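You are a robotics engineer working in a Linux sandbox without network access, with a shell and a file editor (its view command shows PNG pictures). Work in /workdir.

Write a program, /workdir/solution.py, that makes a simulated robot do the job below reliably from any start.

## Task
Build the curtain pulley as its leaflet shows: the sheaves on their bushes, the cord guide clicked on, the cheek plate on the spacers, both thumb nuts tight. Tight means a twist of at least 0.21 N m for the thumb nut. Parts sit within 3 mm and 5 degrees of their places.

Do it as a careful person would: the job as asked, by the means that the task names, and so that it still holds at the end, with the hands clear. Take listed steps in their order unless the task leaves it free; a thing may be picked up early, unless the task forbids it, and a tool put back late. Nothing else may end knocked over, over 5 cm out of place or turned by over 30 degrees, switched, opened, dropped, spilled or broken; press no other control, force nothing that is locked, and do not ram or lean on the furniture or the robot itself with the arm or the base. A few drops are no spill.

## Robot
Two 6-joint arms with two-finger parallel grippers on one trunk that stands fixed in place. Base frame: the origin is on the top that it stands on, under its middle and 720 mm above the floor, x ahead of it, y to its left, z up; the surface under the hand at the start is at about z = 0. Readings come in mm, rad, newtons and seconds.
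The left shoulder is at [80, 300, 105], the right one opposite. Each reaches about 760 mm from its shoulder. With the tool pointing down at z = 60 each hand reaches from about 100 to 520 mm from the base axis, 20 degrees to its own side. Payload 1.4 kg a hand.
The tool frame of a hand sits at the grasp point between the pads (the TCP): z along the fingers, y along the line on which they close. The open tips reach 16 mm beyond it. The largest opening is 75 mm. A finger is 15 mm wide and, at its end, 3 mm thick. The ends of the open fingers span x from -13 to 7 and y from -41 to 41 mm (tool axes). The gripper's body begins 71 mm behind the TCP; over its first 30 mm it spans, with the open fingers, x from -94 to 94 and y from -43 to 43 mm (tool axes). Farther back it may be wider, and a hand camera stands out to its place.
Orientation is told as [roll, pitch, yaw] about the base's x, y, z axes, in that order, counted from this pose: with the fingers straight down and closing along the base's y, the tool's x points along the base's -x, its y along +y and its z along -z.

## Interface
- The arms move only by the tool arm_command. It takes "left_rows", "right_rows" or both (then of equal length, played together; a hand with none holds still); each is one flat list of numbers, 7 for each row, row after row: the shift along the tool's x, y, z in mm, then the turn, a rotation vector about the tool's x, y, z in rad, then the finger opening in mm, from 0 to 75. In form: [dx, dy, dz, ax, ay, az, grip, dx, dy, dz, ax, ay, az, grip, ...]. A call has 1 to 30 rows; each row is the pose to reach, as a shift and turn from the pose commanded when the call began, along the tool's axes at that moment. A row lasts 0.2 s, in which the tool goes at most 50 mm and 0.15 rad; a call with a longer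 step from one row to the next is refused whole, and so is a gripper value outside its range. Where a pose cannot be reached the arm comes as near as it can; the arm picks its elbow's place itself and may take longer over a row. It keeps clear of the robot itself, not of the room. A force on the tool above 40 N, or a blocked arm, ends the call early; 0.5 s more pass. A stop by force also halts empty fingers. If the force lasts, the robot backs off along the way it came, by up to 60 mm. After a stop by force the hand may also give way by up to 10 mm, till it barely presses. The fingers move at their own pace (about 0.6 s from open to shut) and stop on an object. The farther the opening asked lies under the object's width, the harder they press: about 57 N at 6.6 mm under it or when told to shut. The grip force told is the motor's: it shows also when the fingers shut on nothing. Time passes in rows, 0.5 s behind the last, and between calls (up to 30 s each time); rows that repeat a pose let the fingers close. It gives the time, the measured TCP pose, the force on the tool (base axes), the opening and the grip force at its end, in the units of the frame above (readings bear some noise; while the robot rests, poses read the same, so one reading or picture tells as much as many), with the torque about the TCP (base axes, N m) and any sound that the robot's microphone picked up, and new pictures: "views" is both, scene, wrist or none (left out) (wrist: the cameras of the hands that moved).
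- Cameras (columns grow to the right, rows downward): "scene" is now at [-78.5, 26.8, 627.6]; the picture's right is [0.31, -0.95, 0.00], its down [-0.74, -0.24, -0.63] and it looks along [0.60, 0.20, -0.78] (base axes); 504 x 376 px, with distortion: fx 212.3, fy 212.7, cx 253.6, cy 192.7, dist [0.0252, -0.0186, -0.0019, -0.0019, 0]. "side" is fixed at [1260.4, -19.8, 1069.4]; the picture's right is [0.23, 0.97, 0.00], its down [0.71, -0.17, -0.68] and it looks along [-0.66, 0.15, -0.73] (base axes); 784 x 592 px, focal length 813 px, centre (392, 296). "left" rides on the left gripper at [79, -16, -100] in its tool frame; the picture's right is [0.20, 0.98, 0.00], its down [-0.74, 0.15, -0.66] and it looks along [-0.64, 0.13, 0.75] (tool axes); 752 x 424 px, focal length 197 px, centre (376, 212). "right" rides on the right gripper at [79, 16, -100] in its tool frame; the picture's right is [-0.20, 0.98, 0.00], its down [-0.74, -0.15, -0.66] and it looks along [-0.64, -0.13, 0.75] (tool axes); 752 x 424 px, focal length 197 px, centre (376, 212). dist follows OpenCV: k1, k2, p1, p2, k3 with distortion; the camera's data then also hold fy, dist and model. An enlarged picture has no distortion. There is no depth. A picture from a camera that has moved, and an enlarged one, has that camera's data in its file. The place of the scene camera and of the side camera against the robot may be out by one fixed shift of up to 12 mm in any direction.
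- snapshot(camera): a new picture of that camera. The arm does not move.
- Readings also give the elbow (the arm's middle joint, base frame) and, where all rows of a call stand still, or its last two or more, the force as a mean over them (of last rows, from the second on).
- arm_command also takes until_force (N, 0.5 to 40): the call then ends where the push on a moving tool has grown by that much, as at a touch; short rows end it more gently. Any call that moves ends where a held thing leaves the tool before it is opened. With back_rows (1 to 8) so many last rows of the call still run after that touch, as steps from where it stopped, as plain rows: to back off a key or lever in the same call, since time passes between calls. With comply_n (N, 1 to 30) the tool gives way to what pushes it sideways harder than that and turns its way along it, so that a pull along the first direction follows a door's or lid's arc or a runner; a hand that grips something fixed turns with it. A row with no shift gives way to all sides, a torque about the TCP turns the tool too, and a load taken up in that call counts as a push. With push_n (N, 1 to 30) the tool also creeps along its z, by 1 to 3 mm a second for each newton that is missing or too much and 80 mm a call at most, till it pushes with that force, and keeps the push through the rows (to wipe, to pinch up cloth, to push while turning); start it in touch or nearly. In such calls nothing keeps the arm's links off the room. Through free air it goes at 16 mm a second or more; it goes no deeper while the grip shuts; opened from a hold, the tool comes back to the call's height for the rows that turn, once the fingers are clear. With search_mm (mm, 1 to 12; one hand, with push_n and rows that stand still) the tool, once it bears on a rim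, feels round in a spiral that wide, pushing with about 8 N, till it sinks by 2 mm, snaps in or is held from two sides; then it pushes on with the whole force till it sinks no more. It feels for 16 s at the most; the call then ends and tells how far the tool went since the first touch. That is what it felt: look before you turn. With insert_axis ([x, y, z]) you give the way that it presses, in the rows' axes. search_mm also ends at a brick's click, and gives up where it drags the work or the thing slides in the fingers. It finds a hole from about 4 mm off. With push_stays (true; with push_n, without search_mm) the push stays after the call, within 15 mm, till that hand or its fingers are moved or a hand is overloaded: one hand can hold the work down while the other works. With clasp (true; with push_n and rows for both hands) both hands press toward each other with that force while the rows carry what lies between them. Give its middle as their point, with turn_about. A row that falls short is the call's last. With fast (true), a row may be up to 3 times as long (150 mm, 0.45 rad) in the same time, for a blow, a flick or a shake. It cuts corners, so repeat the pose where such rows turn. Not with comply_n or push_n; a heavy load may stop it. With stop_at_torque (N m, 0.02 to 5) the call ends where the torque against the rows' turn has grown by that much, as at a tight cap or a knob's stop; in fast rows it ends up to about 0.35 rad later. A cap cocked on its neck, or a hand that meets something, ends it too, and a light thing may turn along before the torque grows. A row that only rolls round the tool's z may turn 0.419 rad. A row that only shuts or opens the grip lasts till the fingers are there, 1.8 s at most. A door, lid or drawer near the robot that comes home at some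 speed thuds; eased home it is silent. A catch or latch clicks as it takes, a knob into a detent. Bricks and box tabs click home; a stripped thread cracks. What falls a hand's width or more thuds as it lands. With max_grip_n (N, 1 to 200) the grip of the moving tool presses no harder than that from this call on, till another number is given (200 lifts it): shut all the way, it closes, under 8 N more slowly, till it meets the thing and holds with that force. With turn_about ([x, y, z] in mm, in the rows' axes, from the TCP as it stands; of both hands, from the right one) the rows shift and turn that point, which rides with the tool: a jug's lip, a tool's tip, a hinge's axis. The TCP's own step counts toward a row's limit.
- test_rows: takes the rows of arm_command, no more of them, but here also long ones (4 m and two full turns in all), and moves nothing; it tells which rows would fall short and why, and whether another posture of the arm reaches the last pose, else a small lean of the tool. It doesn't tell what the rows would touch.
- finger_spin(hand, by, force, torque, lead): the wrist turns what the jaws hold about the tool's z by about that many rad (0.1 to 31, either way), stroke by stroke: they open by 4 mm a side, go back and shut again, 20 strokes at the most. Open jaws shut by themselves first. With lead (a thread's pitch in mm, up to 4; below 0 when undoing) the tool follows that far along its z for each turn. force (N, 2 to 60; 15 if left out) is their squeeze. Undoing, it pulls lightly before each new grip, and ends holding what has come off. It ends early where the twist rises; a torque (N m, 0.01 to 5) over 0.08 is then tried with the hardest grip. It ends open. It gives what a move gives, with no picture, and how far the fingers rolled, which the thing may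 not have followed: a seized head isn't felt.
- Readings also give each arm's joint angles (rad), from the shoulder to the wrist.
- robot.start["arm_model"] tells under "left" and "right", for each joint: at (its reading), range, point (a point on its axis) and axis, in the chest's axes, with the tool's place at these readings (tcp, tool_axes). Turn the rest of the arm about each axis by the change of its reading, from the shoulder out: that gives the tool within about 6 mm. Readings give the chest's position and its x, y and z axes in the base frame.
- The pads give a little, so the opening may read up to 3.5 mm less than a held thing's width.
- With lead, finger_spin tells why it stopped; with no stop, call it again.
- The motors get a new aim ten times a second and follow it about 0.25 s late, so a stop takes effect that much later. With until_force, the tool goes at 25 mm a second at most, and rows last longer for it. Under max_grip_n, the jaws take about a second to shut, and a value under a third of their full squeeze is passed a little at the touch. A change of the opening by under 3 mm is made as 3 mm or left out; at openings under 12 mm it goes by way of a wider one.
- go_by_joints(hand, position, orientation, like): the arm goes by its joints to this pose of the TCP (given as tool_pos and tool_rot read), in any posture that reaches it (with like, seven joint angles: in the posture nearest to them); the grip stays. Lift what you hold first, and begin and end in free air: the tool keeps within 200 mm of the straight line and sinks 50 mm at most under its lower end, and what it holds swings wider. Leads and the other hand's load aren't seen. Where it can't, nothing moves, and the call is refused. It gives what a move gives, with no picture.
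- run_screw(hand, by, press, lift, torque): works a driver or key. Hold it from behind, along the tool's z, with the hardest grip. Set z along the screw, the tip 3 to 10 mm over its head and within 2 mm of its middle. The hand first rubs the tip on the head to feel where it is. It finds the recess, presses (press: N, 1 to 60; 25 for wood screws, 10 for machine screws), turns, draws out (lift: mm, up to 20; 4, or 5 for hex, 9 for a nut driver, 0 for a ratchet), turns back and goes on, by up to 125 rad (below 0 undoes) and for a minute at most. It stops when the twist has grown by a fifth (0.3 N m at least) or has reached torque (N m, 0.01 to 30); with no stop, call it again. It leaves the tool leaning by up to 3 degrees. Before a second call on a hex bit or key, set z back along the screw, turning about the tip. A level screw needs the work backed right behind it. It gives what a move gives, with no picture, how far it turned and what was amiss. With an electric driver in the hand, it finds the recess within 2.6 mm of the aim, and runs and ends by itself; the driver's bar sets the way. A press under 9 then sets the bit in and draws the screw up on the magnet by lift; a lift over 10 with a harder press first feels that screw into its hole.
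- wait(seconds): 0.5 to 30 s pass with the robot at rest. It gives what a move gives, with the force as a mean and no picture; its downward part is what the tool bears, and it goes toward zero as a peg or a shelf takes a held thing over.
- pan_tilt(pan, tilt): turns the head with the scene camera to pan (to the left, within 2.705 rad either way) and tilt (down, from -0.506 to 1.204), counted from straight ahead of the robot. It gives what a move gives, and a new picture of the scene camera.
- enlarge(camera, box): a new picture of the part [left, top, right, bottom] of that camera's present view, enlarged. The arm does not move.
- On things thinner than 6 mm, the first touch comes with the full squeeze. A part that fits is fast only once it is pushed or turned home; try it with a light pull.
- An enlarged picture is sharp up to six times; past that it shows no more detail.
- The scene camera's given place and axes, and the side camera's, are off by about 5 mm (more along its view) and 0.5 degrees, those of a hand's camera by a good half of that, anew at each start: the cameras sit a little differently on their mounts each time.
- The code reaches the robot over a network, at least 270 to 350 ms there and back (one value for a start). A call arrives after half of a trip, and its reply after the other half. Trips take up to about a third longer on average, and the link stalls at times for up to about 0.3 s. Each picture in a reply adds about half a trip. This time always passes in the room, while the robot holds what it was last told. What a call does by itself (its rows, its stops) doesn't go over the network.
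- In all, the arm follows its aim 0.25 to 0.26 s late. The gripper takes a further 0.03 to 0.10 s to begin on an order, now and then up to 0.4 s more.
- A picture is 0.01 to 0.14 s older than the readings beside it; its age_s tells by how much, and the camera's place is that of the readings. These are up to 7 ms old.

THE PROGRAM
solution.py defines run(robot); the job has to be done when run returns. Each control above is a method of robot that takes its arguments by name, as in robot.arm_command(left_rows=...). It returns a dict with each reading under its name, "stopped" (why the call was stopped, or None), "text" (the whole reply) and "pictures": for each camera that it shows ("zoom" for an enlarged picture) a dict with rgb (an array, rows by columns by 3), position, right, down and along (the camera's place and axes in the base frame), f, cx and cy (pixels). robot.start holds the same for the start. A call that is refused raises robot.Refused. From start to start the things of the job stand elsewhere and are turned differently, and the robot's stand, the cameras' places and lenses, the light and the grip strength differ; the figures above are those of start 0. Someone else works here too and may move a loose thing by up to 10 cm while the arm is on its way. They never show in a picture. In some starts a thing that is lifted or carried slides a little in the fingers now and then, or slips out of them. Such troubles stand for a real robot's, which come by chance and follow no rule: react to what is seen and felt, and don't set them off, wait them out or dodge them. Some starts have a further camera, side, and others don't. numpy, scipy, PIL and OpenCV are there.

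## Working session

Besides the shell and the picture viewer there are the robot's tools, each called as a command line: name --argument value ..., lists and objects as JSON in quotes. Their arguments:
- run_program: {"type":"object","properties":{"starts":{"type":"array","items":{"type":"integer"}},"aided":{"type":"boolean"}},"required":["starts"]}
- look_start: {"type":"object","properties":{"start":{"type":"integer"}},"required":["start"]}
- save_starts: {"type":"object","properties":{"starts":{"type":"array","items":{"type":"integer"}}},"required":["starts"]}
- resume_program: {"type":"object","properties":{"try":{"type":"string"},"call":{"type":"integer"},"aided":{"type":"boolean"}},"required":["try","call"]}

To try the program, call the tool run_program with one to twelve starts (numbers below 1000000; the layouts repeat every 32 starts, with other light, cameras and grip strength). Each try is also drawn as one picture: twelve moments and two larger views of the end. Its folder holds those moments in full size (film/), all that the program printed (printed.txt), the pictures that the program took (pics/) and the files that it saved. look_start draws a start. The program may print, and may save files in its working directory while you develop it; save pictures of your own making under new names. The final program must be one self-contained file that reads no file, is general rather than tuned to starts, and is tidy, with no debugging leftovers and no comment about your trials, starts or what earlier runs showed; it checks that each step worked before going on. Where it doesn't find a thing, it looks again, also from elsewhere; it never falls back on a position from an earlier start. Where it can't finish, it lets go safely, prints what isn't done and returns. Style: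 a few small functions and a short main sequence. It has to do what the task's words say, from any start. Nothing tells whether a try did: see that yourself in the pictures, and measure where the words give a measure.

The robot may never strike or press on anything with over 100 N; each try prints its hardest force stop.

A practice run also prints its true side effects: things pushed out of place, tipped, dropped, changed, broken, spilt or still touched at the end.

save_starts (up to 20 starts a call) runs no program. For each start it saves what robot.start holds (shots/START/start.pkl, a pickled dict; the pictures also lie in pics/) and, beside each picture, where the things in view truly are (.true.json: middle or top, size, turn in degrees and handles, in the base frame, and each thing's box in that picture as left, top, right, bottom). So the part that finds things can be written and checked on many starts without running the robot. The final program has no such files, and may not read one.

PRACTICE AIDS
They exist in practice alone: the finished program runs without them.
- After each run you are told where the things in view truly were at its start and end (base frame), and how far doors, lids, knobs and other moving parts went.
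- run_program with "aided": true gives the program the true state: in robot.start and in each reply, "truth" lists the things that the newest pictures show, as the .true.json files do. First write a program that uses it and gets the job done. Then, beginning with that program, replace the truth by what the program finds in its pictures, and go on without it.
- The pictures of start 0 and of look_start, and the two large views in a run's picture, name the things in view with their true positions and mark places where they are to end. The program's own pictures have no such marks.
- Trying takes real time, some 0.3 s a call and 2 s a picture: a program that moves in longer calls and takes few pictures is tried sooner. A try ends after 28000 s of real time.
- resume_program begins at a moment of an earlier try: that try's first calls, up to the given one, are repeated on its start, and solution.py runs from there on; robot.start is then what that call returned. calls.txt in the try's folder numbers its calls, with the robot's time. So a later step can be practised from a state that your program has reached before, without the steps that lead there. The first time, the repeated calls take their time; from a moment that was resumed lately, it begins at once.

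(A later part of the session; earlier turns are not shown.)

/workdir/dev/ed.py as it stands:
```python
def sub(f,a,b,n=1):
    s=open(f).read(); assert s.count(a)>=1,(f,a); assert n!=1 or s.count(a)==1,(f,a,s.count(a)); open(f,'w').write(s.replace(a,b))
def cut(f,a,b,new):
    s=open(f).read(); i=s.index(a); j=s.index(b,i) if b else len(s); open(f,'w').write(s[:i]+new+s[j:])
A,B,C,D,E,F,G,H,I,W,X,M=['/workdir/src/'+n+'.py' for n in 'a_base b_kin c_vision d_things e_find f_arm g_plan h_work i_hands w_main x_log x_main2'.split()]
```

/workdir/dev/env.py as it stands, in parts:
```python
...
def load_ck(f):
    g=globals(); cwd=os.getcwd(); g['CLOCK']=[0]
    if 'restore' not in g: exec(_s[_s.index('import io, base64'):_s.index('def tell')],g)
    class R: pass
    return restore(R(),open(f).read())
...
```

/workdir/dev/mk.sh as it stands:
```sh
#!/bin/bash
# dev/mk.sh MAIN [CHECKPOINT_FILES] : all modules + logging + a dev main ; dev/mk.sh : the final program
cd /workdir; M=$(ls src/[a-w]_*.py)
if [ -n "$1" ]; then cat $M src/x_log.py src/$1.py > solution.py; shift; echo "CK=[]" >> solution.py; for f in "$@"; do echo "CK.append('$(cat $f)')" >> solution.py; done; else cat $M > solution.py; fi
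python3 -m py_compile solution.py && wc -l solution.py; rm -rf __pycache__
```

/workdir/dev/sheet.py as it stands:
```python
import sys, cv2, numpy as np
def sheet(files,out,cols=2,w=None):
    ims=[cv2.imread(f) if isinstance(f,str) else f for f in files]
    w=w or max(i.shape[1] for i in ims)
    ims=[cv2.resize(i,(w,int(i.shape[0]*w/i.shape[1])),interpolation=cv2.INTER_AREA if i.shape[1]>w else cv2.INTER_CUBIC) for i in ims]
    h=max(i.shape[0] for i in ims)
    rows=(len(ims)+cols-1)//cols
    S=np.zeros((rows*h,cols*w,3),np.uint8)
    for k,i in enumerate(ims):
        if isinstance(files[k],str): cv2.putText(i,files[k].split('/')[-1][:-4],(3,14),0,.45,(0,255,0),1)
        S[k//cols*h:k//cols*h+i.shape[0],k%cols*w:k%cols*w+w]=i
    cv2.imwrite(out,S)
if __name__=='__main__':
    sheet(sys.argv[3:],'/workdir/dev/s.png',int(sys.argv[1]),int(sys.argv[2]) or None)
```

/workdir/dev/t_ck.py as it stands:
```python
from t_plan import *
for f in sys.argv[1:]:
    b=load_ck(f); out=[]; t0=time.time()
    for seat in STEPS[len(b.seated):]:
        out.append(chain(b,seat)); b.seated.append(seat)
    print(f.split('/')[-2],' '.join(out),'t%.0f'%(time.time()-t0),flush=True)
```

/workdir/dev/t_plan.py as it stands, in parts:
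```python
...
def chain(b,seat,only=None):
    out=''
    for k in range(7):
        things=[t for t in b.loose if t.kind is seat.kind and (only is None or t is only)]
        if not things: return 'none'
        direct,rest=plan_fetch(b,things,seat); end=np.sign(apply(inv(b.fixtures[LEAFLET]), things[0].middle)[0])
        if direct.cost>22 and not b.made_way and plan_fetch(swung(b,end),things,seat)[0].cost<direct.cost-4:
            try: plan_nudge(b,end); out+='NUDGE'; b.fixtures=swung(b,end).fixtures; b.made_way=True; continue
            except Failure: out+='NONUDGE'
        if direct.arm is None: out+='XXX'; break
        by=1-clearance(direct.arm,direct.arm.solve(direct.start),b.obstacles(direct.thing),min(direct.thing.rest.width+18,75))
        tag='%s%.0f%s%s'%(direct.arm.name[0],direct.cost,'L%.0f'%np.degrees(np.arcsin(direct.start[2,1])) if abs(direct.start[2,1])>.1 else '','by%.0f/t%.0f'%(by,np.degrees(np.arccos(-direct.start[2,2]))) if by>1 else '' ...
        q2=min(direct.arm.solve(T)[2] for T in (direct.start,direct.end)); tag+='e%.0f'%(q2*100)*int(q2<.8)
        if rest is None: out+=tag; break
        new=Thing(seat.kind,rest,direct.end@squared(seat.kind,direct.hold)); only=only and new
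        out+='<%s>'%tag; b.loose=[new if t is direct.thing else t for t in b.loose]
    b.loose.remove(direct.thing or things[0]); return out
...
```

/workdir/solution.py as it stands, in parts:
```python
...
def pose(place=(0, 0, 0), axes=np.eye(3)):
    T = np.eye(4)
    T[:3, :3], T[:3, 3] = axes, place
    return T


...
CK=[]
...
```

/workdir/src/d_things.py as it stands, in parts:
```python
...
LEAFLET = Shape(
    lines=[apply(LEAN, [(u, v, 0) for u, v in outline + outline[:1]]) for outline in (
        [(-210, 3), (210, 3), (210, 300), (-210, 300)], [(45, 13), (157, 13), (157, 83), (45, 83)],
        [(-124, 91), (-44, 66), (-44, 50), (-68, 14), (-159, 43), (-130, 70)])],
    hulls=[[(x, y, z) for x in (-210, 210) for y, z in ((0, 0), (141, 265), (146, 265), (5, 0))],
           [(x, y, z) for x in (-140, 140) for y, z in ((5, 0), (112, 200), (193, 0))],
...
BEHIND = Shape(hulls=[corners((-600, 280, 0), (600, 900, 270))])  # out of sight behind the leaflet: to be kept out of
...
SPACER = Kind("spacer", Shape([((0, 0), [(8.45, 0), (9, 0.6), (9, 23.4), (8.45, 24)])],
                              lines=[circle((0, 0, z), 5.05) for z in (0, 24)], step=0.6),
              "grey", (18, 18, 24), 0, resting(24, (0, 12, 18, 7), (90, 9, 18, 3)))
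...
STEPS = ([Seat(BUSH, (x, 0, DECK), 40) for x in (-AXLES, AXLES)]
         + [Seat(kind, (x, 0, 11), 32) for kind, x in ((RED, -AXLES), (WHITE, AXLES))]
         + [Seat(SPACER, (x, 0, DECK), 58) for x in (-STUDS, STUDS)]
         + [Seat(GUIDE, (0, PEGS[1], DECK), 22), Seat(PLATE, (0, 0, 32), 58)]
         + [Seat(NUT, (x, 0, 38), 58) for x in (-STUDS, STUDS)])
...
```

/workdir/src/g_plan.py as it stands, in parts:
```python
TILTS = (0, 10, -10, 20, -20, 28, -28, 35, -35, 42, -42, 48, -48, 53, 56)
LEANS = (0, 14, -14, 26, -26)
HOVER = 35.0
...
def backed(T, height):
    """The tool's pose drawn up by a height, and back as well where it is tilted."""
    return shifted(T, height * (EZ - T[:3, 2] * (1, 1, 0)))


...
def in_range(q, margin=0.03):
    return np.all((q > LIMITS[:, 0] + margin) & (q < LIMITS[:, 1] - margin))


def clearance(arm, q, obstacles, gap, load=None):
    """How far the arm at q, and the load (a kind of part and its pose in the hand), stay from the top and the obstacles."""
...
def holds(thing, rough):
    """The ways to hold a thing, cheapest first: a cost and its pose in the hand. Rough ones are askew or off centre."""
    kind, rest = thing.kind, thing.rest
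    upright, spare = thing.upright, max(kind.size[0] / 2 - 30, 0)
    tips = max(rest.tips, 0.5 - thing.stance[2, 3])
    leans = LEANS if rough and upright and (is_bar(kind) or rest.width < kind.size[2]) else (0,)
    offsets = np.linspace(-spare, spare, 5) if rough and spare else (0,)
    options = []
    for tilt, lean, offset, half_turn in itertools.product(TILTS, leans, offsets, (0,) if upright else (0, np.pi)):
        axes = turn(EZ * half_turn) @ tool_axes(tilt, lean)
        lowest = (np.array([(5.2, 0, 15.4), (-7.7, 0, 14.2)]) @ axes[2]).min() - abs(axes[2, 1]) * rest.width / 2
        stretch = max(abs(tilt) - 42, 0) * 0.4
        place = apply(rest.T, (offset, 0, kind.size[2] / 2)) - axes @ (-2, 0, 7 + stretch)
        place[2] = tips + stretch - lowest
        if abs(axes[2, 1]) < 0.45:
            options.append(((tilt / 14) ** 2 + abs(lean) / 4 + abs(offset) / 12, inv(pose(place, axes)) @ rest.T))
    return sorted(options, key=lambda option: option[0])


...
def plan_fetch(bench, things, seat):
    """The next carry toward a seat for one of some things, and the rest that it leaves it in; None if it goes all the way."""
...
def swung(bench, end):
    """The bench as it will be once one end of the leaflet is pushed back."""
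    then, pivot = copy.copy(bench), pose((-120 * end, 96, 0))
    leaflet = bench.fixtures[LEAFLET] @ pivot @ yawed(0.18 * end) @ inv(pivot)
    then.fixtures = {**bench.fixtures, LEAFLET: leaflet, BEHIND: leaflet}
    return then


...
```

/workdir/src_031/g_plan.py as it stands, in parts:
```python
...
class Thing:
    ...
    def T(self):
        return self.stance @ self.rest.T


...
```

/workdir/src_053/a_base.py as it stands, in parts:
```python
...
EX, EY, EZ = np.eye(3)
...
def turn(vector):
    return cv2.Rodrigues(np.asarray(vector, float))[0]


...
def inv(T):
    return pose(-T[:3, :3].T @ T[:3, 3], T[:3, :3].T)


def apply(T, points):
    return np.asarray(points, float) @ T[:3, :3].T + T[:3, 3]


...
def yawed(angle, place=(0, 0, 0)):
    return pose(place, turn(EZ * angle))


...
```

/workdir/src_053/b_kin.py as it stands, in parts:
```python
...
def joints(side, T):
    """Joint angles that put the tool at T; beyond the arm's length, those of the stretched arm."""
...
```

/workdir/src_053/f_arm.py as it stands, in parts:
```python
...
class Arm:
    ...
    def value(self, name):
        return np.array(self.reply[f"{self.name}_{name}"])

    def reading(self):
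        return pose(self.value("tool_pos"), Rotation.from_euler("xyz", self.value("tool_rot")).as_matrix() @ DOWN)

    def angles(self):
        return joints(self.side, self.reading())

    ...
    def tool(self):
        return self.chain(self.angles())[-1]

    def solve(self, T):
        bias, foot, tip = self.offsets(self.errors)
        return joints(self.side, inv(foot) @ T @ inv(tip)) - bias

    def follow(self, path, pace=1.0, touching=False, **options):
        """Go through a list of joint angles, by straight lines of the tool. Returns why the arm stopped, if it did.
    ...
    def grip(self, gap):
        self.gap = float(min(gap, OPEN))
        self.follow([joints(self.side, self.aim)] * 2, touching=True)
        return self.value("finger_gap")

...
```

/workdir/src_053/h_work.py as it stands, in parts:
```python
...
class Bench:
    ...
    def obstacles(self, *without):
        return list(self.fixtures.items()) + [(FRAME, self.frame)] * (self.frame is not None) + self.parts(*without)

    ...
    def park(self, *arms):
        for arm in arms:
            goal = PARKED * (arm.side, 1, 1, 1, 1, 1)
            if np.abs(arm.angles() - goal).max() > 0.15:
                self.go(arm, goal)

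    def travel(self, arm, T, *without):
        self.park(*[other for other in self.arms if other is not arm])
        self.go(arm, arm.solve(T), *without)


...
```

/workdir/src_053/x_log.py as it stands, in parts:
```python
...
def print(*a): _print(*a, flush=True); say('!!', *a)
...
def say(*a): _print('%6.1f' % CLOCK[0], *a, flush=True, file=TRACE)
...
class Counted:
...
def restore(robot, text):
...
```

```bash
cd /workdir; ls runs/054_start{73,105,137,169}/ck_*spacer* runs/054_start127/ck_*nut* runs/054_start131/ck_*plate*; dev/mk.sh x_main2 runs/054_start73/ck_350_spacer.txt; echo "LIMIT=6" >> solution.py
```

```text
runs/054_start105/ck_310_spacer.txt
runs/054_start105/ck_341_spacer.txt
runs/054_start127/ck_569_thumbnut.txt
runs/054_start127/ck_732_thumbnut.txt
runs/054_start131/ck_547_cheekplate.txt
runs/054_start137/ck_359_spacer.txt
runs/054_start137/ck_389_spacer.txt
runs/054_start169/ck_278_spacer.txt
runs/054_start169/ck_313_spacer.txt
runs/054_start73/ck_310_spacer.txt
runs/054_start73/ck_350_spacer.txt
1764 solution.py
```

resume_program --try "054_start73" --call 350

```text
start 73: the program ran to its end; ended at 913 s after 158 calls; force stops 0; side effects: none; picture: runs/056_start73/film.png
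truly, at the start (base frame, mm): bronze bush middle [293.0, -10.0, 12.0], turned -24.0 degrees; red sheave wheel middle [95.0, 62.0, 9.0], turned 63.0 degrees; spacer sleeve middle [438.0, 406.0, 12.0], turned -173.0 degrees; bronze bush middle [203.0, 278.0, 12.0], turned 45.0 degrees; white sheave wheel middle [306.0, 368.0, 9.0], turned -144.0 degrees; spacer sleeve middle [744.0, 159.0, 12.0], turned -18.0 degrees; cheek plate middle [612.0, 303.0, 19.0], turned -113.0 degrees; thumb nut middle [470.0, 81.0, 9.0], turned -149.0 degrees; thumb nut middle [111.0, 180.0, 9.0], turned 122.0 degrees; cord guide middle [246.0, 195.0, 9.0], turned -147.0 degrees; pulley frame middle [374.0, 149.0, 29.0], turned -135.0 degrees; batten rest middle [612.0, 303.0, 8.0], turned -113.0 degrees; curtain pulley leaflet middle [597.0, -42.0, 133.0], turned -134.0 degrees; pinspot leaflet middle [832.0, -309.0, 133.0], turned 45.0 degrees
truly, at the end (base frame, mm): bronze bush middle [404.0, 177.0, 20.0], turned 5.0 degrees; red sheave wheel middle [405.0, 177.0, 20.0], turned 170.0 degrees; spacer sleeve middle [440.0, 213.0, 20.0], turned -164.0 degrees; bronze bush middle [346.0, 119.0, 20.0], turned -31.0 degrees; white sheave wheel middle [347.0, 119.0, 20.0], turned -160.0 degrees; spacer sleeve middle [750.0, 158.0, 12.0], turned -22.0 degrees; cheek plate middle [612.0, 303.0, 19.0], turned -113.0 degrees; thumb nut middle [454.0, 79.0, 9.0], turned -150.0 degrees; thumb nut middle [111.0, 180.0, 9.0], turned 122.0 degrees; cord guide middle [246.0, 195.0, 9.0], turned -147.0 degrees
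Trouble: the spacer is not in the hand.
Trouble: no hand can bring the spacer to its seat.
Trouble: no hand can bring the spacer to its seat.
Trouble: no hand can bring the spacer to its seat.
Trouble: no hand can bring the spacer to its seat.
Trouble: no hand can bring the spacer to its seat.
Trouble: no hand can bring the spacer to its seat.
Stopped: the spacer could not be fitted. Not done: spacer, cord guide, cheek plate, thumb nut, thumb nut.
```

```bash
cd /workdir; head -32 runs/056_start73/trace.txt | cut -c1-250; sed -n 1,40p runs/056_start73/calls.txt | tr '\n' ';' | cut -c1-900; ls runs/056_start73/f0*
```

```text
   0.0 restored [0.7]
   0.0 CHECKPOINT 350 spacer
   0.0 make_way  -1.0
 622.7    grip 0.0 40.6
 634.4    move [615.8 136.2  34. ] off [ 1.4 -1.3  2.2] [ 0.  -0.2 -0.2] F [ 0.5 -0.9 -0.2] gap 0.0
 637.6    move [660.8  92.2  34. ] off [ 4.   8.  12.5] [ 0.5 -1.5  0.8] F [-3.8  2.7  1.3] gap 0.0
 639.2    move [587.8 136.2  69. ] off [ 3.6 -9.8 -9.4] [-1.3 -0.1 -0.5] F [ 4.3 -1.1  0.6] gap 0.0
 649.3    TEXT left hand out of reach, approached as far as the arm can: row 11 (row 11: joint 4 at its end (1 is at the shoulder); short by 34.0 mm and 0.07 rad)
 649.3 survey 
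 661.7 found [('gui', 1, 244, 198, 9), ('pla', 0, 611, 305, 19), ('nut', 0, 452, 82, 9), ('spa', 0, 744, 161, 12), ('nut', 0, 108, 183, 9)] frame [373.69 151.81] leaflet [610.31 -55.91] -138.9 MISSING []
 661.7   survey ->  cpu 19
 661.7   make_way ->  cpu 21
 661.7 plan l 46 t60
 661.7 pick  
 695.3    fit spacer [2] 0.92 [-0.02  0.01  0.01 -0.01 -0.05 -0.  ]
 697.1    move [714.5 170.9  50.7] off [-2.1 -0.8 -2. ] [-0.   0.4  0.2] F [-6.   0.2 -0.3] gap 35.9
 698.1    move [726.2 167.7  36.7] off [ -0.7   1.4 -11.9] [0.2 1.5 0. ] F [-0.2  1.1  0.1] gap 35.9
 700.2    move [732.9 165.8  28.7] off [1.6 0.4 1.3] [ 0.  -0.3  0.1] F [-5.5  1.2  0.3] gap 35.9
 701.6    grip 0.0 46.0
 701.6 !! Trouble: the spacer is not in the hand.
 704.4    move [705.1 175.2  66.2] off [ 2.1 -1.5 -0.4] [-0.1 -0.3  0. ] F [-0.1 -0.2  0.5] gap 10.0
 714.6 survey 
 727.0 found [('gui', 1, 244, 198, 9), ('pla', 0, 611, 305, 19), ('nut', 0, 452, 82, 9), ('nut', 0, 108, 183, 9), ('spa', 0, 750, 161, 12)] frame [373.69 151.81] leaflet [610.5  -56.04] -138.9 MISSING []
 727.0   survey ->  cpu 20
 727.0 explore  
 727.0 !! Trouble: no hand can bring the spacer to its seat.
 752.6 survey 
 765.1 found [('gui', 1, 244, 198, 9), ('pla', 0, 611, 305, 19), ('nut', 0, 452, 82, 9), ('nut', 0, 109, 183, 9), ('spa', 0, 750, 161, 12)] frame [373.69 151.81] leaflet [610.48 -56.04] -138.9 MISSING []
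 765.1   survey ->  cpu 20
 765.1 explore  
 765.1 !! Trouble: no hand can bring the spacer to its seat.
 765.1 survey 
1 1.6 s pan_tilt;2 2.1 s enlarge;3 12.2 s arm_command;4 15.5 s arm_command;5 16.5 s arm_command;6 18.5 s arm_command;7 23.3 s arm_command;8 28.6 s arm_command;9 29.8 s pan_tilt;10 30.3 s enlarge;11 30.8 s enlarge;12 31.2 s enlarge;13 31.6 s enlarge;14 32.1 s enlarge;15 32.5 s enlarge;16 33.0 s enlarge;17 33.4 s enlarge;18 33.9 s enlarge;19 34.3 s enlarge;20 34.8 s enlarge;21 35.2 s enlarge;22 35.7 s enlarge;23 36.1 s enlarge;24 36.5 s enlarge;25 37.0 s enlarge;26 39.8 s pan_tilt;27 40.2 s enlarge;28 63.8 s arm_command;29 73.1 s arm_command;30 76.5 s arm_command;31 76.8 s enlarge;32 77.3 s enlarge;33 81.2 s arm_command;34 81.5 s enlarge;35 82.0 s enlarge;36 86.2 s arm_command;37 86.5 s enlarge;38 90.6 s arm_command;39 90.9 s enlarge;40 94.0 s arm_command;
runs/056_start73/f001_survey.jpg
runs/056_start73/f002_spacer_92.jpg
runs/056_start73/f003_survey.jpg
runs/056_start73/f004_survey.jpg
runs/056_start73/f005_survey.jpg
runs/056_start73/f006_survey.jpg
runs/056_start73/f007_survey.jpg
runs/056_start73/f008_survey.jpg
```

```bash
cd /workdir; ls runs/056_start73/film runs/054_start73/film; grep -h found runs/054_start73/trace.txt | head -4 | cut -c1-400; python3 dev/sheet.py 4 480 runs/056_start73/film/0[0-5]* runs/056_start73/f002* runs/056_start73/f001*
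```

```text
runs/054_start73/film:
00_0s.png
01_35s.png
02_94s.png
03_170s.png
04_245s.png
05_337s.png
06_468s.png
07_632s.png
08_727s.png
09_824s.png
10_869s.png
11_922s.png

runs/056_start73/film:
00_0s.png
01_64s.png
02_110s.png
03_170s.png
04_245s.png
05_337s.png
06_468s.png
07_651s.png
08_765s.png
09_828s.png
10_876s.png
11_913s.png
  39.8 found [('gui', 1, 244, 198, 9), ('pla', 0, 611, 305, 19), ('nut', 0, 468, 84, 9), ('bus', 0, 290, -6, 12), ('she', 0, 304, 371, 9), ('nut', 0, 108, 183, 9), ('spa', 0, 438, 409, 12), ('bus', 0, 201, 281, 12), ('she', 0, 92, 65, 9)] frame [373.55 151.84] leaflet [591.92 -38.52] -134.3 MISSING ['spacer']
 173.2 found [('gui', 1, 244, 198, 9), ('pla', 0, 611, 305, 19), ('nut', 0, 468, 84, 9), ('bus', 0, 290, -6, 12), ('she', 0, 304, 371, 9), ('nut', 0, 108, 183, 9), ('spa', 0, 438, 409, 12), ('bus', 0, 201, 281, 12), ('she', 0, 92, 65, 9)] frame [373.55 151.84] leaflet [591.92 -38.52] -134.3 MISSING ['spacer']
 194.6 found [('gui', 1, 244, 198, 9), ('pla', 0, 611, 305, 19), ('nut', 0, 468, 84, 9), ('bus', 0, 290, -6, 12), ('she', 0, 304, 371, 9), ('nut', 0, 108, 183, 9), ('spa', 0, 438, 409, 12), ('bus', 0, 201, 281, 12), ('she', 0, 92, 65, 9)] frame [373.55 151.84] leaflet [591.92 -38.52] -134.3 MISSING ['spacer']
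 216.8 found [('gui', 1, 244, 198, 9), ('pla', 0, 611, 305, 19), ('nut', 0, 468, 84, 9), ('bus', 0, 290, -6, 12), ('she', 0, 304, 371, 9), ('nut', 0, 108, 183, 9), ('spa', 0, 438, 409, 12), ('bus', 0, 201, 281, 12), ('she', 0, 92, 65, 9)] frame [373.55 151.84] leaflet [591.92 -38.52] -134.3 MISSING ['spacer']
```

View /workdir/dev/s.png

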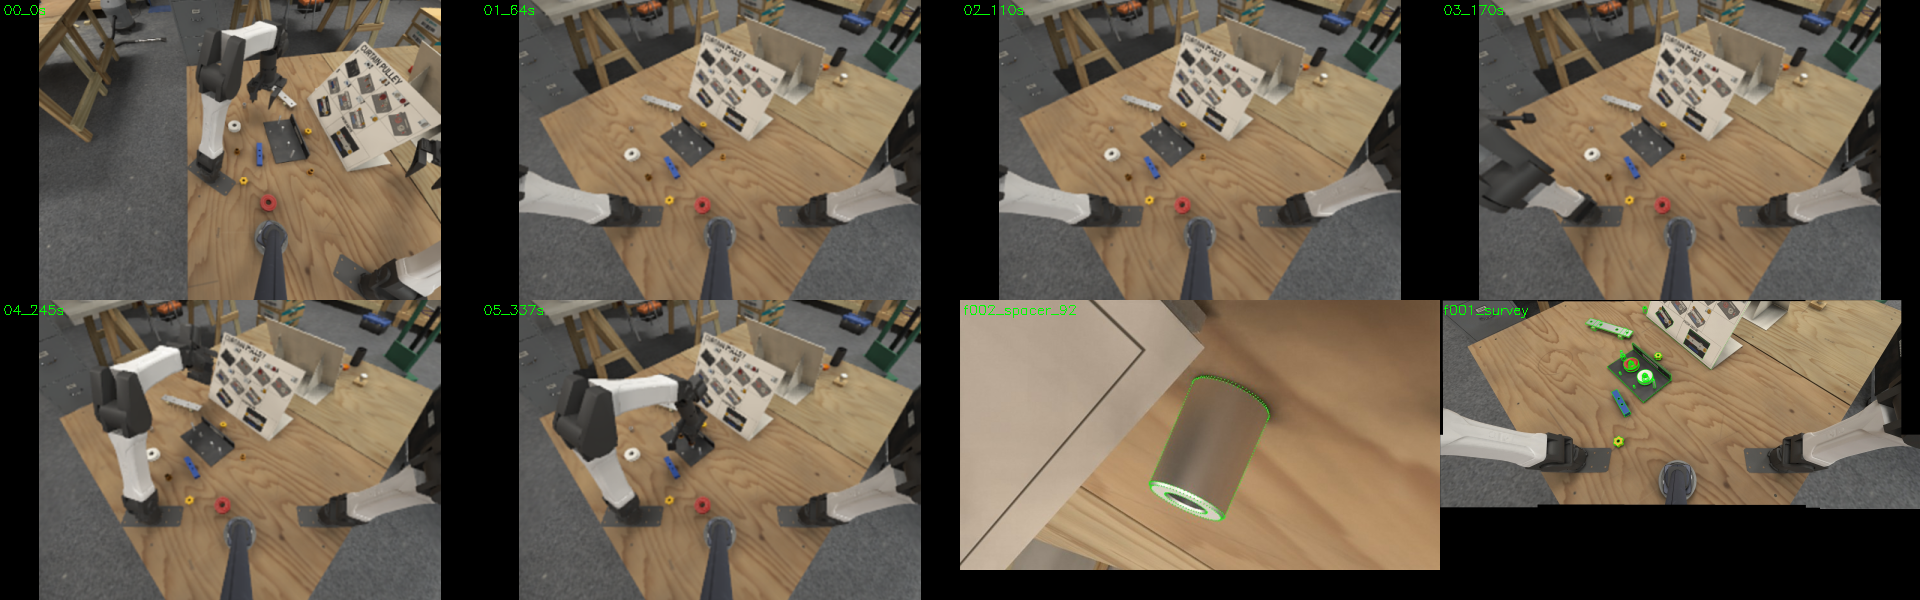

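```bash
cd /workdir/dev; python3 - <<'EOF'
from ed import *
sub(G,"LEANS = (0, 14, -14, 26, -26)","LEANS = (0, 14, -14, 26, -26, 42, -42)")
cut(G,"    tips = max(rest.tips","    leans = ","")
cut(G,"        lowest = (np.array","        if abs(axes[2, 1])",'''        lowest, slope = (np.array([(5.2, 0, 15.4), (-7.7, 0, 14.2)]) @ axes[2]).min(), abs(axes[2, 1])
        stretch = max(abs(tilt) - 42, 0) * 0.4
        place = apply(rest.T, (offset, 0, kind.size[2] / 2)) - axes @ (-2, 0, 7 + stretch)
        place[2] = max(rest.tips + stretch, 0.5 - thing.stance[2, 3] + slope * (rest.width / 2 + 9)) - lowest
''')
sub(G,"        if abs(axes[2, 1]) < 0.45:","        if slope < 0.45:")
EOF
sed -n '/^def holds/,/^def squared/p' ../src/g_plan.py
sed -i "s/tag+='e%.0f'/tag+='t%.0f'%np.degrees(np.arccos(-direct.start[2,2]))*int(direct.start[2,2]>-.72); tag+='e%.0f'/" t_plan.py
F() { for s in "$@"; do ls ../runs/$s/ck_* | head -1; done; }
(python3 t_ck.py $(F 054_start{73,105,99,127}) > /tmp/a.txt 2>&1 & python3 t_ck.py $(F 054_start{137,169,86,64}) > /tmp/b.txt 2>&1; wait); cat /tmp/a.txt /tmp/b.txt; python3 - <<'EOF'
from t_plan import *
b=load_ck('/workdir/runs/054_start73/ck_350_spacer.txt'); t=[t for t in b.loose if t.kind is SPACER][0]; arm=b.arms[1]
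none=copy.copy(b); none.fixtures={k:v for k,v in b.fixtures.items() if k not in (LEAFLET,BEHIND)}; sw=swung(b,-1)
alikes=[t.stance@yawed(a)@t.rest.T for a in np.arange(0,6.28,np.pi/36)]
for cost,hold in holds(t,True):
    rows=[(q[2],clearance(arm,q,[],36),clearance(arm,q,none.obstacles(t),36),clearance(arm,q,sw.obstacles(t),36),clearance(arm,q,b.obstacles(t),36),q[4],T) for T in alikes@inv(hold) if in_range(q:=arm.solve(T))]
    if rows:
        r=max(rows,key=lambda r:r[0]); r2=max(rows,key=lambda r:r[3]); T=r[-1]
        print('cost %.0f tilt %.0f lean %.0f z %.0f'%(cost,np.degrees(np.arccos(-T[2,2])),np.degrees(np.arcsin(T[2,1])),T[2,3]),len(rows),'best q2',np.round(r[:6],2),'best room',np.round(r2[:6],2))
EOF
```

```text
def holds(thing, rough):
    """The ways to hold a thing, cheapest first: a cost and its pose in the hand. Rough ones are askew or off centre."""
    kind, rest = thing.kind, thing.rest
    upright, spare = thing.upright, max(kind.size[0] / 2 - 30, 0)
    leans = LEANS if rough and upright and (is_bar(kind) or rest.width < kind.size[2]) else (0,)
    offsets = np.linspace(-spare, spare, 5) if rough and spare else (0,)
    options = []
    for tilt, lean, offset, half_turn in itertools.product(TILTS, leans, offsets, (0,) if upright else (0, np.pi)):
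        axes = turn(EZ * half_turn) @ tool_axes(tilt, lean)
        lowest, slope = (np.array([(5.2, 0, 15.4), (-7.7, 0, 14.2)]) @ axes[2]).min(), abs(axes[2, 1])
        stretch = max(abs(tilt) - 42, 0) * 0.4
        place = apply(rest.T, (offset, 0, kind.size[2] / 2)) - axes @ (-2, 0, 7 + stretch)
        place[2] = max(rest.tips + stretch, 0.5 - thing.stance[2, 3] + slope * (rest.width / 2 + 9)) - lowest
        if slope < 0.45:
            options.append(((tilt / 14) ** 2 + abs(lean) / 4 + abs(offset) / 12, inv(pose(place, axes)) @ rest.T))
    return sorted(options, key=lambda option: option[0])


def squared(kind, hold):
054_start73 l2 l8 l4 l2 NUDGE<l30L-27t60e63>r1 <l1>l1 <l9L-26>l1 l4 l5 t21
054_start105 l2 <r4>l4 l4 l2 NUDGE<l33L-27t60e61>r1 <l1>l1 <l9L14>l1 l4 l4 t25
054_start99 l10 r5 l5 r5 NUDGE<r18t53e77>r2 <r1>r3 <r26L10e49>r2 r7 r4 t15
054_start127 r3 <r7>l4 l4 l1 l1 <r2>l1 l5 l4 l18t53 t9
054_start137 l1 l6 l4 l2 NUDGE<l33L-27t60e53>r2 <l1>l1 <l9L14>l1 l4 l4 t21
054_start169 l2 l8 l4 l2 NUDGE<l31L-27t60e58>r1 <l1>l1 <l10L-26e80>l1 l5 l5 t21
054_start86 l1 l7e74 l4 l2 <l14t48e70>l1 <l1>l1 l7 l4 l4 t5
054_start64 r3 l9 l4 l1 l2 <r1>l3 <l12L-24>l1 l3 r4 t4
cost 22 tilt 60 lean 27 z 21 7 best q2 [  0.64 -10.22 -10.22 -10.22 -13.34   0.07] best room [  0.49 -10.22 -10.22 -10.22 -10.22   0.34]
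cost 22 tilt 60 lean -27 z 21 7 best q2 [  0.63   4.1    4.1    4.1  -10.06  -0.13] best room [ 0.61  4.1   4.1   4.1  -9.44 -0.04]
cost 22 tilt 60 lean 14 z 25 6 best q2 [  0.58  -9.51  -9.51  -9.51 -12.6   -0.01] best room [  0.58  -9.51  -9.51  -9.51 -12.6   -0.01]
cost 22 tilt 60 lean -14 z 25 6 best q2 [  0.58  -1.66  -1.66  -1.66 -12.1   -0.15] best room [  0.57  -1.66  -1.66  -1.66 -13.03  -0.05]
cost 25 tilt 63 lean 24 z 22 10 best q2 [  0.8  -17.37 -17.37 -17.37 -17.37   0.02] best room [  0.78 -17.37 -17.37 -17.37 -17.37  -0.08]
cost 25 tilt 63 lean -24 z 22 10 best q2 [  0.8   -4.49  -4.49  -4.49 -11.44  -0.18] best room [  0.8   -4.49  -4.49  -4.49 -13.93  -0.08]
cost 26 tilt 65 lean 22 z 23 11 best q2 [  0.89 -21.61 -21.61 -21.61 -21.61   0.04] best room [  0.88 -21.61 -21.61 -21.61 -21.61   0.14]
cost 26 tilt 65 lean -22 z 23 11 best q2 [  0.88  -9.64  -9.64  -9.64 -13.87  -0.11] best room [  0.88  -9.64  -9.64  -9.64 -13.16  -0.21]
```

```bash
cd /workdir/dev; python3 - <<'EOF'
from ed import *
sub(G,'''        if slope < 0.45:
            options.append(((tilt / 14) ** 2 + abs(lean) / 4 + abs(offset) / 12, inv(pose(place, axes)) @ rest.T))''',
'''        if slope * rest.width < 8.1:
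            cost = (tilt / 14) ** 2 + abs(lean) * rest.width / 72 + abs(offset) / 12
            options.append((cost, inv(pose(place, axes)) @ rest.T))''')
EOF
F() { for s in "$@"; do ls ../runs/$s/ck_* | head -1; done; }
(python3 t_ck.py $(F 054_start{73,99} 051_start32) > /tmp/a.txt 2>&1 & python3 t_ck.py $(F 054_start{169,86,64} 051_start44) > /tmp/b.txt 2>&1; wait); cat /tmp/a.txt /tmp/b.txt; cd ..;  dev/mk.sh x_main2 runs/054_start73/ck_350_spacer.txt; echo "LIMIT=6" >> solution.py
```

```text
054_start73 l2 l8 l4 l2 NUDGE<l30L-27t60e63>r1 <l1>l1 <l16L-11>l1 l4 l5 t20
054_start99 l10 r5 l5 r5 NUDGE<r18t53e77>r2 <r1>r3 <r30L10e49>r2 r7 r4 t15
051_start32 l1 l7 l4 l1 l2 <l2>l1 l13t48 l3 l3 t4
054_start169 l2 l8 l4 l2 NUDGE<l31L-27t60e58>r1 <l1>l1 <l16L-11>l1 l5 l5 t20
054_start86 l1 l7e74 l4 l2 <l14t48e70>l1 <l1>l1 l7 l4 l4 t5
054_start64 r3 l9 l4 l1 l2 <r1>l3 l13t48 l3 r4 t4
051_start44 l8 l8 l4 l2 l2 <l2>l1 l10e70 l4 l3 t4
1764 solution.py
```

resume_program --try "054_start73" --call 350

```text
start 73: the program ran to its end; ended at 952 s after 169 calls; force stops 0; side effects: none; picture: runs/057_start73/film.png
truly, at the start (base frame, mm): bronze bush middle [293.0, -10.0, 12.0], turned -24.0 degrees; red sheave wheel middle [95.0, 62.0, 9.0], turned 63.0 degrees; spacer sleeve middle [438.0, 406.0, 12.0], turned -173.0 degrees; bronze bush middle [203.0, 278.0, 12.0], turned 45.0 degrees; white sheave wheel middle [306.0, 368.0, 9.0], turned -144.0 degrees; spacer sleeve middle [744.0, 159.0, 12.0], turned -18.0 degrees; cheek plate middle [612.0, 303.0, 19.0], turned -113.0 degrees; thumb nut middle [470.0, 81.0, 9.0], turned -149.0 degrees; thumb nut middle [111.0, 180.0, 9.0], turned 122.0 degrees; cord guide middle [246.0, 195.0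, 9.0], turned -147.0 degrees; pulley frame middle [374.0, 149.0, 29.0], turned -135.0 degrees; batten rest middle [612.0, 303.0, 8.0], turned -113.0 degrees; curtain pulley leaflet middle [597.0, -42.0, 133.0], turned -134.0 degrees; pinspot leaflet middle [832.0, -309.0, 133.0], turned 45.0 degrees
truly, at the end (base frame, mm): bronze bush middle [404.0, 177.0, 20.0], turned 5.0 degrees; red sheave wheel middle [404.0, 177.0, 20.0], turned 170.0 degrees; spacer sleeve middle [440.0, 213.0, 20.0], turned -164.0 degrees; bronze bush middle [346.0, 119.0, 20.0], turned -31.0 degrees; white sheave wheel middle [346.0, 119.0, 20.0], turned -160.0 degrees; spacer sleeve middle [746.0, 152.0, 12.0], turned -9.0 degrees; cheek plate middle [605.0, 350.0, 19.0], turned -91.0 degrees; thumb nut middle [449.0, 79.0, 9.0], turned -147.0 degrees; thumb nut middle [111.0, 180.0, 9.0], turned 122.0 degrees; cord guide middle [246.0, 195.0, 9.0], turned -147.0 degrees
Trouble: the spacer is not in the hand.
Trouble: the hand does not come to rest at the spacer.
Trouble: no hand can bring the spacer to its seat.
Trouble: no hand can bring the spacer to its seat.
Trouble: no hand can bring the spacer to its seat.
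Trouble: no hand can bring the spacer to its seat.
Trouble: no hand can bring the spacer to its seat.
Stopped: the spacer could not be fitted. Not done: spacer, cord guide, cheek plate, thumb nut, thumb nut.
```

```bash
cd /workdir; head -36 runs/057_start73/trace.txt | cut -c1-220; python3 dev/sheet.py 3 600 runs/057_start73/f00[1-5]*
```

```text
   0.0 restored [0.7]
   0.0 CHECKPOINT 350 spacer
   0.0 make_way  -1.0
 624.2    grip 0.0 40.6
 635.7    move [615.8 136.2  34. ] off [ 1.  -1.   1.8] [-0.2 -0.5  0.1] F [-4.3  1.7  0. ] gap 0.0
 639.0    move [660.8  92.2  34. ] off [ 4.6  6.3 14.9] [ 0.4 -1.6  0.8] F [-1.4  2.2  1.4] gap 0.0
 640.6    move [587.8 136.2  69. ] off [  5.7 -10.6  -8.2] [-1.4 -0.6 -0.6] F [ 4.5 -2.2 -0.7] gap 0.0
 650.5    TEXT left hand out of reach, approached as far as the arm can: row 10 (row 10: joint 4 at its end (1 is at the shoulder); short by 23.0 mm and 0.052 rad)
 650.5 survey 
 663.0 found [('gui', 1, 244, 198, 9), ('pla', 0, 611, 305, 19), ('nut', 0, 447, 81, 9), ('nut', 0, 108, 183, 9), ('spa', 0, 744, 161, 12)] frame [373.62 151.84] leaflet [611.15 -56.16] -138.9 MISSING []
 663.0   survey ->  cpu 19
 663.0   make_way ->  cpu 21
 663.0 plan l 41 t60
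 663.0 pick  
 697.4    fit spacer [2] 0.93 [-0.03  0.01  0.01 -0.03 -0.05  0.  ]
 699.2    move [717.6 172.4  44.8] off [ 0.1 -2.2 -0.3] [ 0.1  0.2 -0.1] F [ 6.9 -1.2  0.6] gap 35.9
 700.3    move [729.  168.2  30.8] off [ -3.6   3.6 -14.9] [ 0.2  2.1 -0.1] F [ 7.4 -0.1 -0.9] gap 35.9
 701.4    move [735.5 165.7  22.8] off [-1.3 -0.3 -1.2] [-0.2  0.1  0.1] F [-3.2  0.5 -0.5] gap 35.9
 702.9    grip 0.0 46.3
 702.9 !! Trouble: the spacer is not in the hand.
 705.7    move [708.3 175.   66.1] off [ 2.8 -2.5 12.1] [-0.3 -2.5  0. ] F [-0.4 -0.5 -0.1] gap 10.0
 715.7 survey 
 728.1 found [('gui', 1, 244, 198, 9), ('pla', 0, 611, 305, 19), ('nut', 0, 447, 81, 9), ('nut', 0, 108, 183, 9)] frame [373.6  151.83] leaflet [611.06 -56.19] -138.9 MISSING ['spacer']
 728.1   survey ->  cpu 20
 728.1 explore  
 728.1 plan l 48 t60
 728.1 pick  
 765.8    fit spacer [4] 0.83 [ 0.04 -0.02 -0.   -0.04 -0.06 -0.  ]
 768.5    move [719.3 164.5  46.2] off [-0.8 -2.3  0.1] [-0.3 -0.4 -0.2] F [ 0.4 -0.4 -1. ] gap 35.9
 769.5    move [730.8 160.2  32.2] off [ 2.1 -0.4  6.1] [-0.2 -0.3 -0.2] F [-3.1  0.   1. ] gap 35.9
 771.0    STOPPED stopped in row 1 (left hand): the arm was blocked; the commanded pose 
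 771.0    move [737.3 157.8  24.2] off [ -6.6   1.  -32.5] [0.7 3.2 0.2] F [ 4.2 -0.5 -1.6] gap 35.9
 771.0 !! Trouble: the hand does not come to rest at the spacer.
 773.0    STOPPED stopped in row 2 (left hand): the arm was blocked; the commanded pose 
 774.9    STOPPED stopped in row 3 (left hand): the arm was blocked (hand on something o
 774.9    move [708.  169.   51.4] off [ 1.4 -1.2 28.7] [-0.6 -4.4  0.1] F [-7.1  1.2  0.5] gap 45.9
```

View /workdir/dev/s.png

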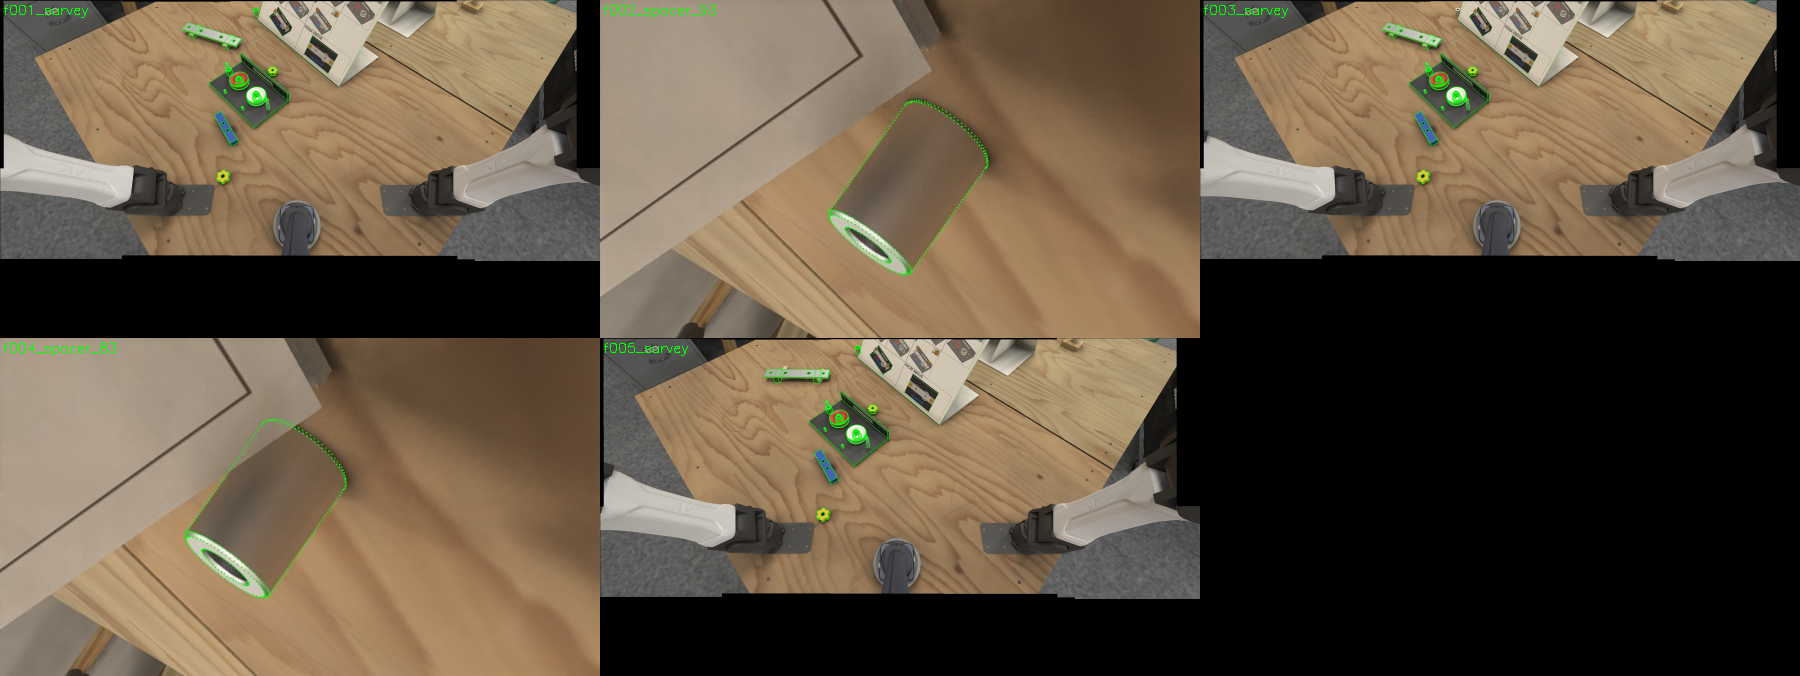

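```bash
cd /workdir; cat > src/x_osc.py <<'EOF'

LIMIT=99
def run(robot):
    robot=Counted(robot); bench=restore(robot,CK[0]); arm=bench.arms[1]
    t=[t for t in bench.loose if t.kind is SPACER][0]
    carry,rest=plan_fetch(swung(bench,-1),[t],STEPS[5])
    foot=pose((37,310,0)); T0=foot@yawed(0.5,EZ*30)@inv(foot)@carry.start
    bench.park(arm); arm.grip(36); bench.travel(arm,backed(T0,70))
    cmd=[None]; raw=robot._r.arm_command
    class P:
        Refused=robot.Refused
        def arm_command(s,left_rows,**k):
            r=raw(left_rows=left_rows,**k); arm.reply=r
            if r['stopped']: cmd[0]=arm.reading()
            elif cmd[0] is not None: cmd[0]=cmd[0]@pose(left_rows[-7:-4],turn(left_rows[-4:-1]))
            return r
    arm.robot=P()
    for k in range(6):
        st=arm.follow([arm.solve(backed(T0,70-12*(k%2==0)))],until_force=.5)
        if st: break
    say('reset',st)
    rec=[]
    def go(T,tag,wait=False,**k):
        q0=arm.angles(); c0=joints(1,cmd[0]); q=arm.solve(T); arm.follow([q],**k); q1=arm.angles(); c1=joints(1,cmd[0]); off=(arm.tool()[:3,3]-T[:3,3]).round(1); F=arm.value('contact_force'); w=''
        if wait: arm.reply=robot.wait(seconds=1); w=np.degrees(arm.angles()-q1)[1:4].round(1)
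        say(tag,'q2 %.2f'%q1[2],'want',np.degrees(q-q0)[1:4].round(1),'cmd',np.degrees(c1-c0)[1:4].round(1),'got',np.degrees(q1-q0)[1:4].round(1),'c-q',np.degrees(c1-q1)[1:4].round(1),'off',off,'F',F,w)
        rec.append((q0,q,q1,c0,c1,cmd[0],F))
    for rep in range(4):
        k=dict(pace=(1,.1)[rep%2],wait=rep>1)
        for h,n in ((60,1),(35,1),(22,2),(8,1),(0,3)):
            for _ in range(n): go(backed(T0,h),'h%d'%h,**k)
    pickle.dump(rec,open('rec.pkl','wb'))
EOF
dev/mk.sh x_osc runs/054_start73/ck_350_spacer.txt
```

```text
1764 solution.py
```

resume_program --try "054_start73" --call 350

```text
start 73: the program ran to its end; ended at 704 s after 54 calls; force stops 0; side effects: none; picture: runs/058_start73/film.png
truly, at the start (base frame, mm): bronze bush middle [293.0, -10.0, 12.0], turned -24.0 degrees; red sheave wheel middle [95.0, 62.0, 9.0], turned 63.0 degrees; spacer sleeve middle [438.0, 406.0, 12.0], turned -173.0 degrees; bronze bush middle [203.0, 278.0, 12.0], turned 45.0 degrees; white sheave wheel middle [306.0, 368.0, 9.0], turned -144.0 degrees; spacer sleeve middle [744.0, 159.0, 12.0], turned -18.0 degrees; cheek plate middle [612.0, 303.0, 19.0], turned -113.0 degrees; thumb nut middle [470.0, 81.0, 9.0], turned -149.0 degrees; thumb nut middle [111.0, 180.0, 9.0], turned 122.0 degrees; cord guide middle [246.0, 195.0, 9.0], turned -147.0 degrees; pulley frame middle [374.0, 149.0, 29.0], turned -135.0 degrees; batten rest middle [612.0, 303.0, 8.0], turned -113.0 degrees; curtain pulley leaflet middle [597.0, -42.0, 133.0], turned -134.0 degrees; pinspot leaflet middle [832.0, -309.0, 133.0], turned 45.0 degrees
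truly, at the end (base frame, mm): bronze bush middle [404.0, 177.0, 20.0], turned 5.0 degrees; red sheave wheel middle [405.0, 177.0, 20.0], turned 170.0 degrees; spacer sleeve middle [440.0, 213.0, 20.0], turned -164.0 degrees; bronze bush middle [346.0, 119.0, 20.0], turned -31.0 degrees; white sheave wheel middle [347.0, 119.0, 20.0], turned -160.0 degrees; spacer sleeve middle [744.0, 159.0, 12.0], turned -18.0 degrees; cheek plate middle [612.0, 303.0, 19.0], turned -113.0 degrees; thumb nut middle [470.0, 81.0, 9.0], turned -149.0 degrees; thumb nut middle [111.0, 180.0, 9.0], turned 122.0 degrees; cord guide middle [246.0, 195.0, 9.0], turned -147.0 degrees; batten rest middle [612.0, 303.0, 8.0], turned -113.0 degrees
```

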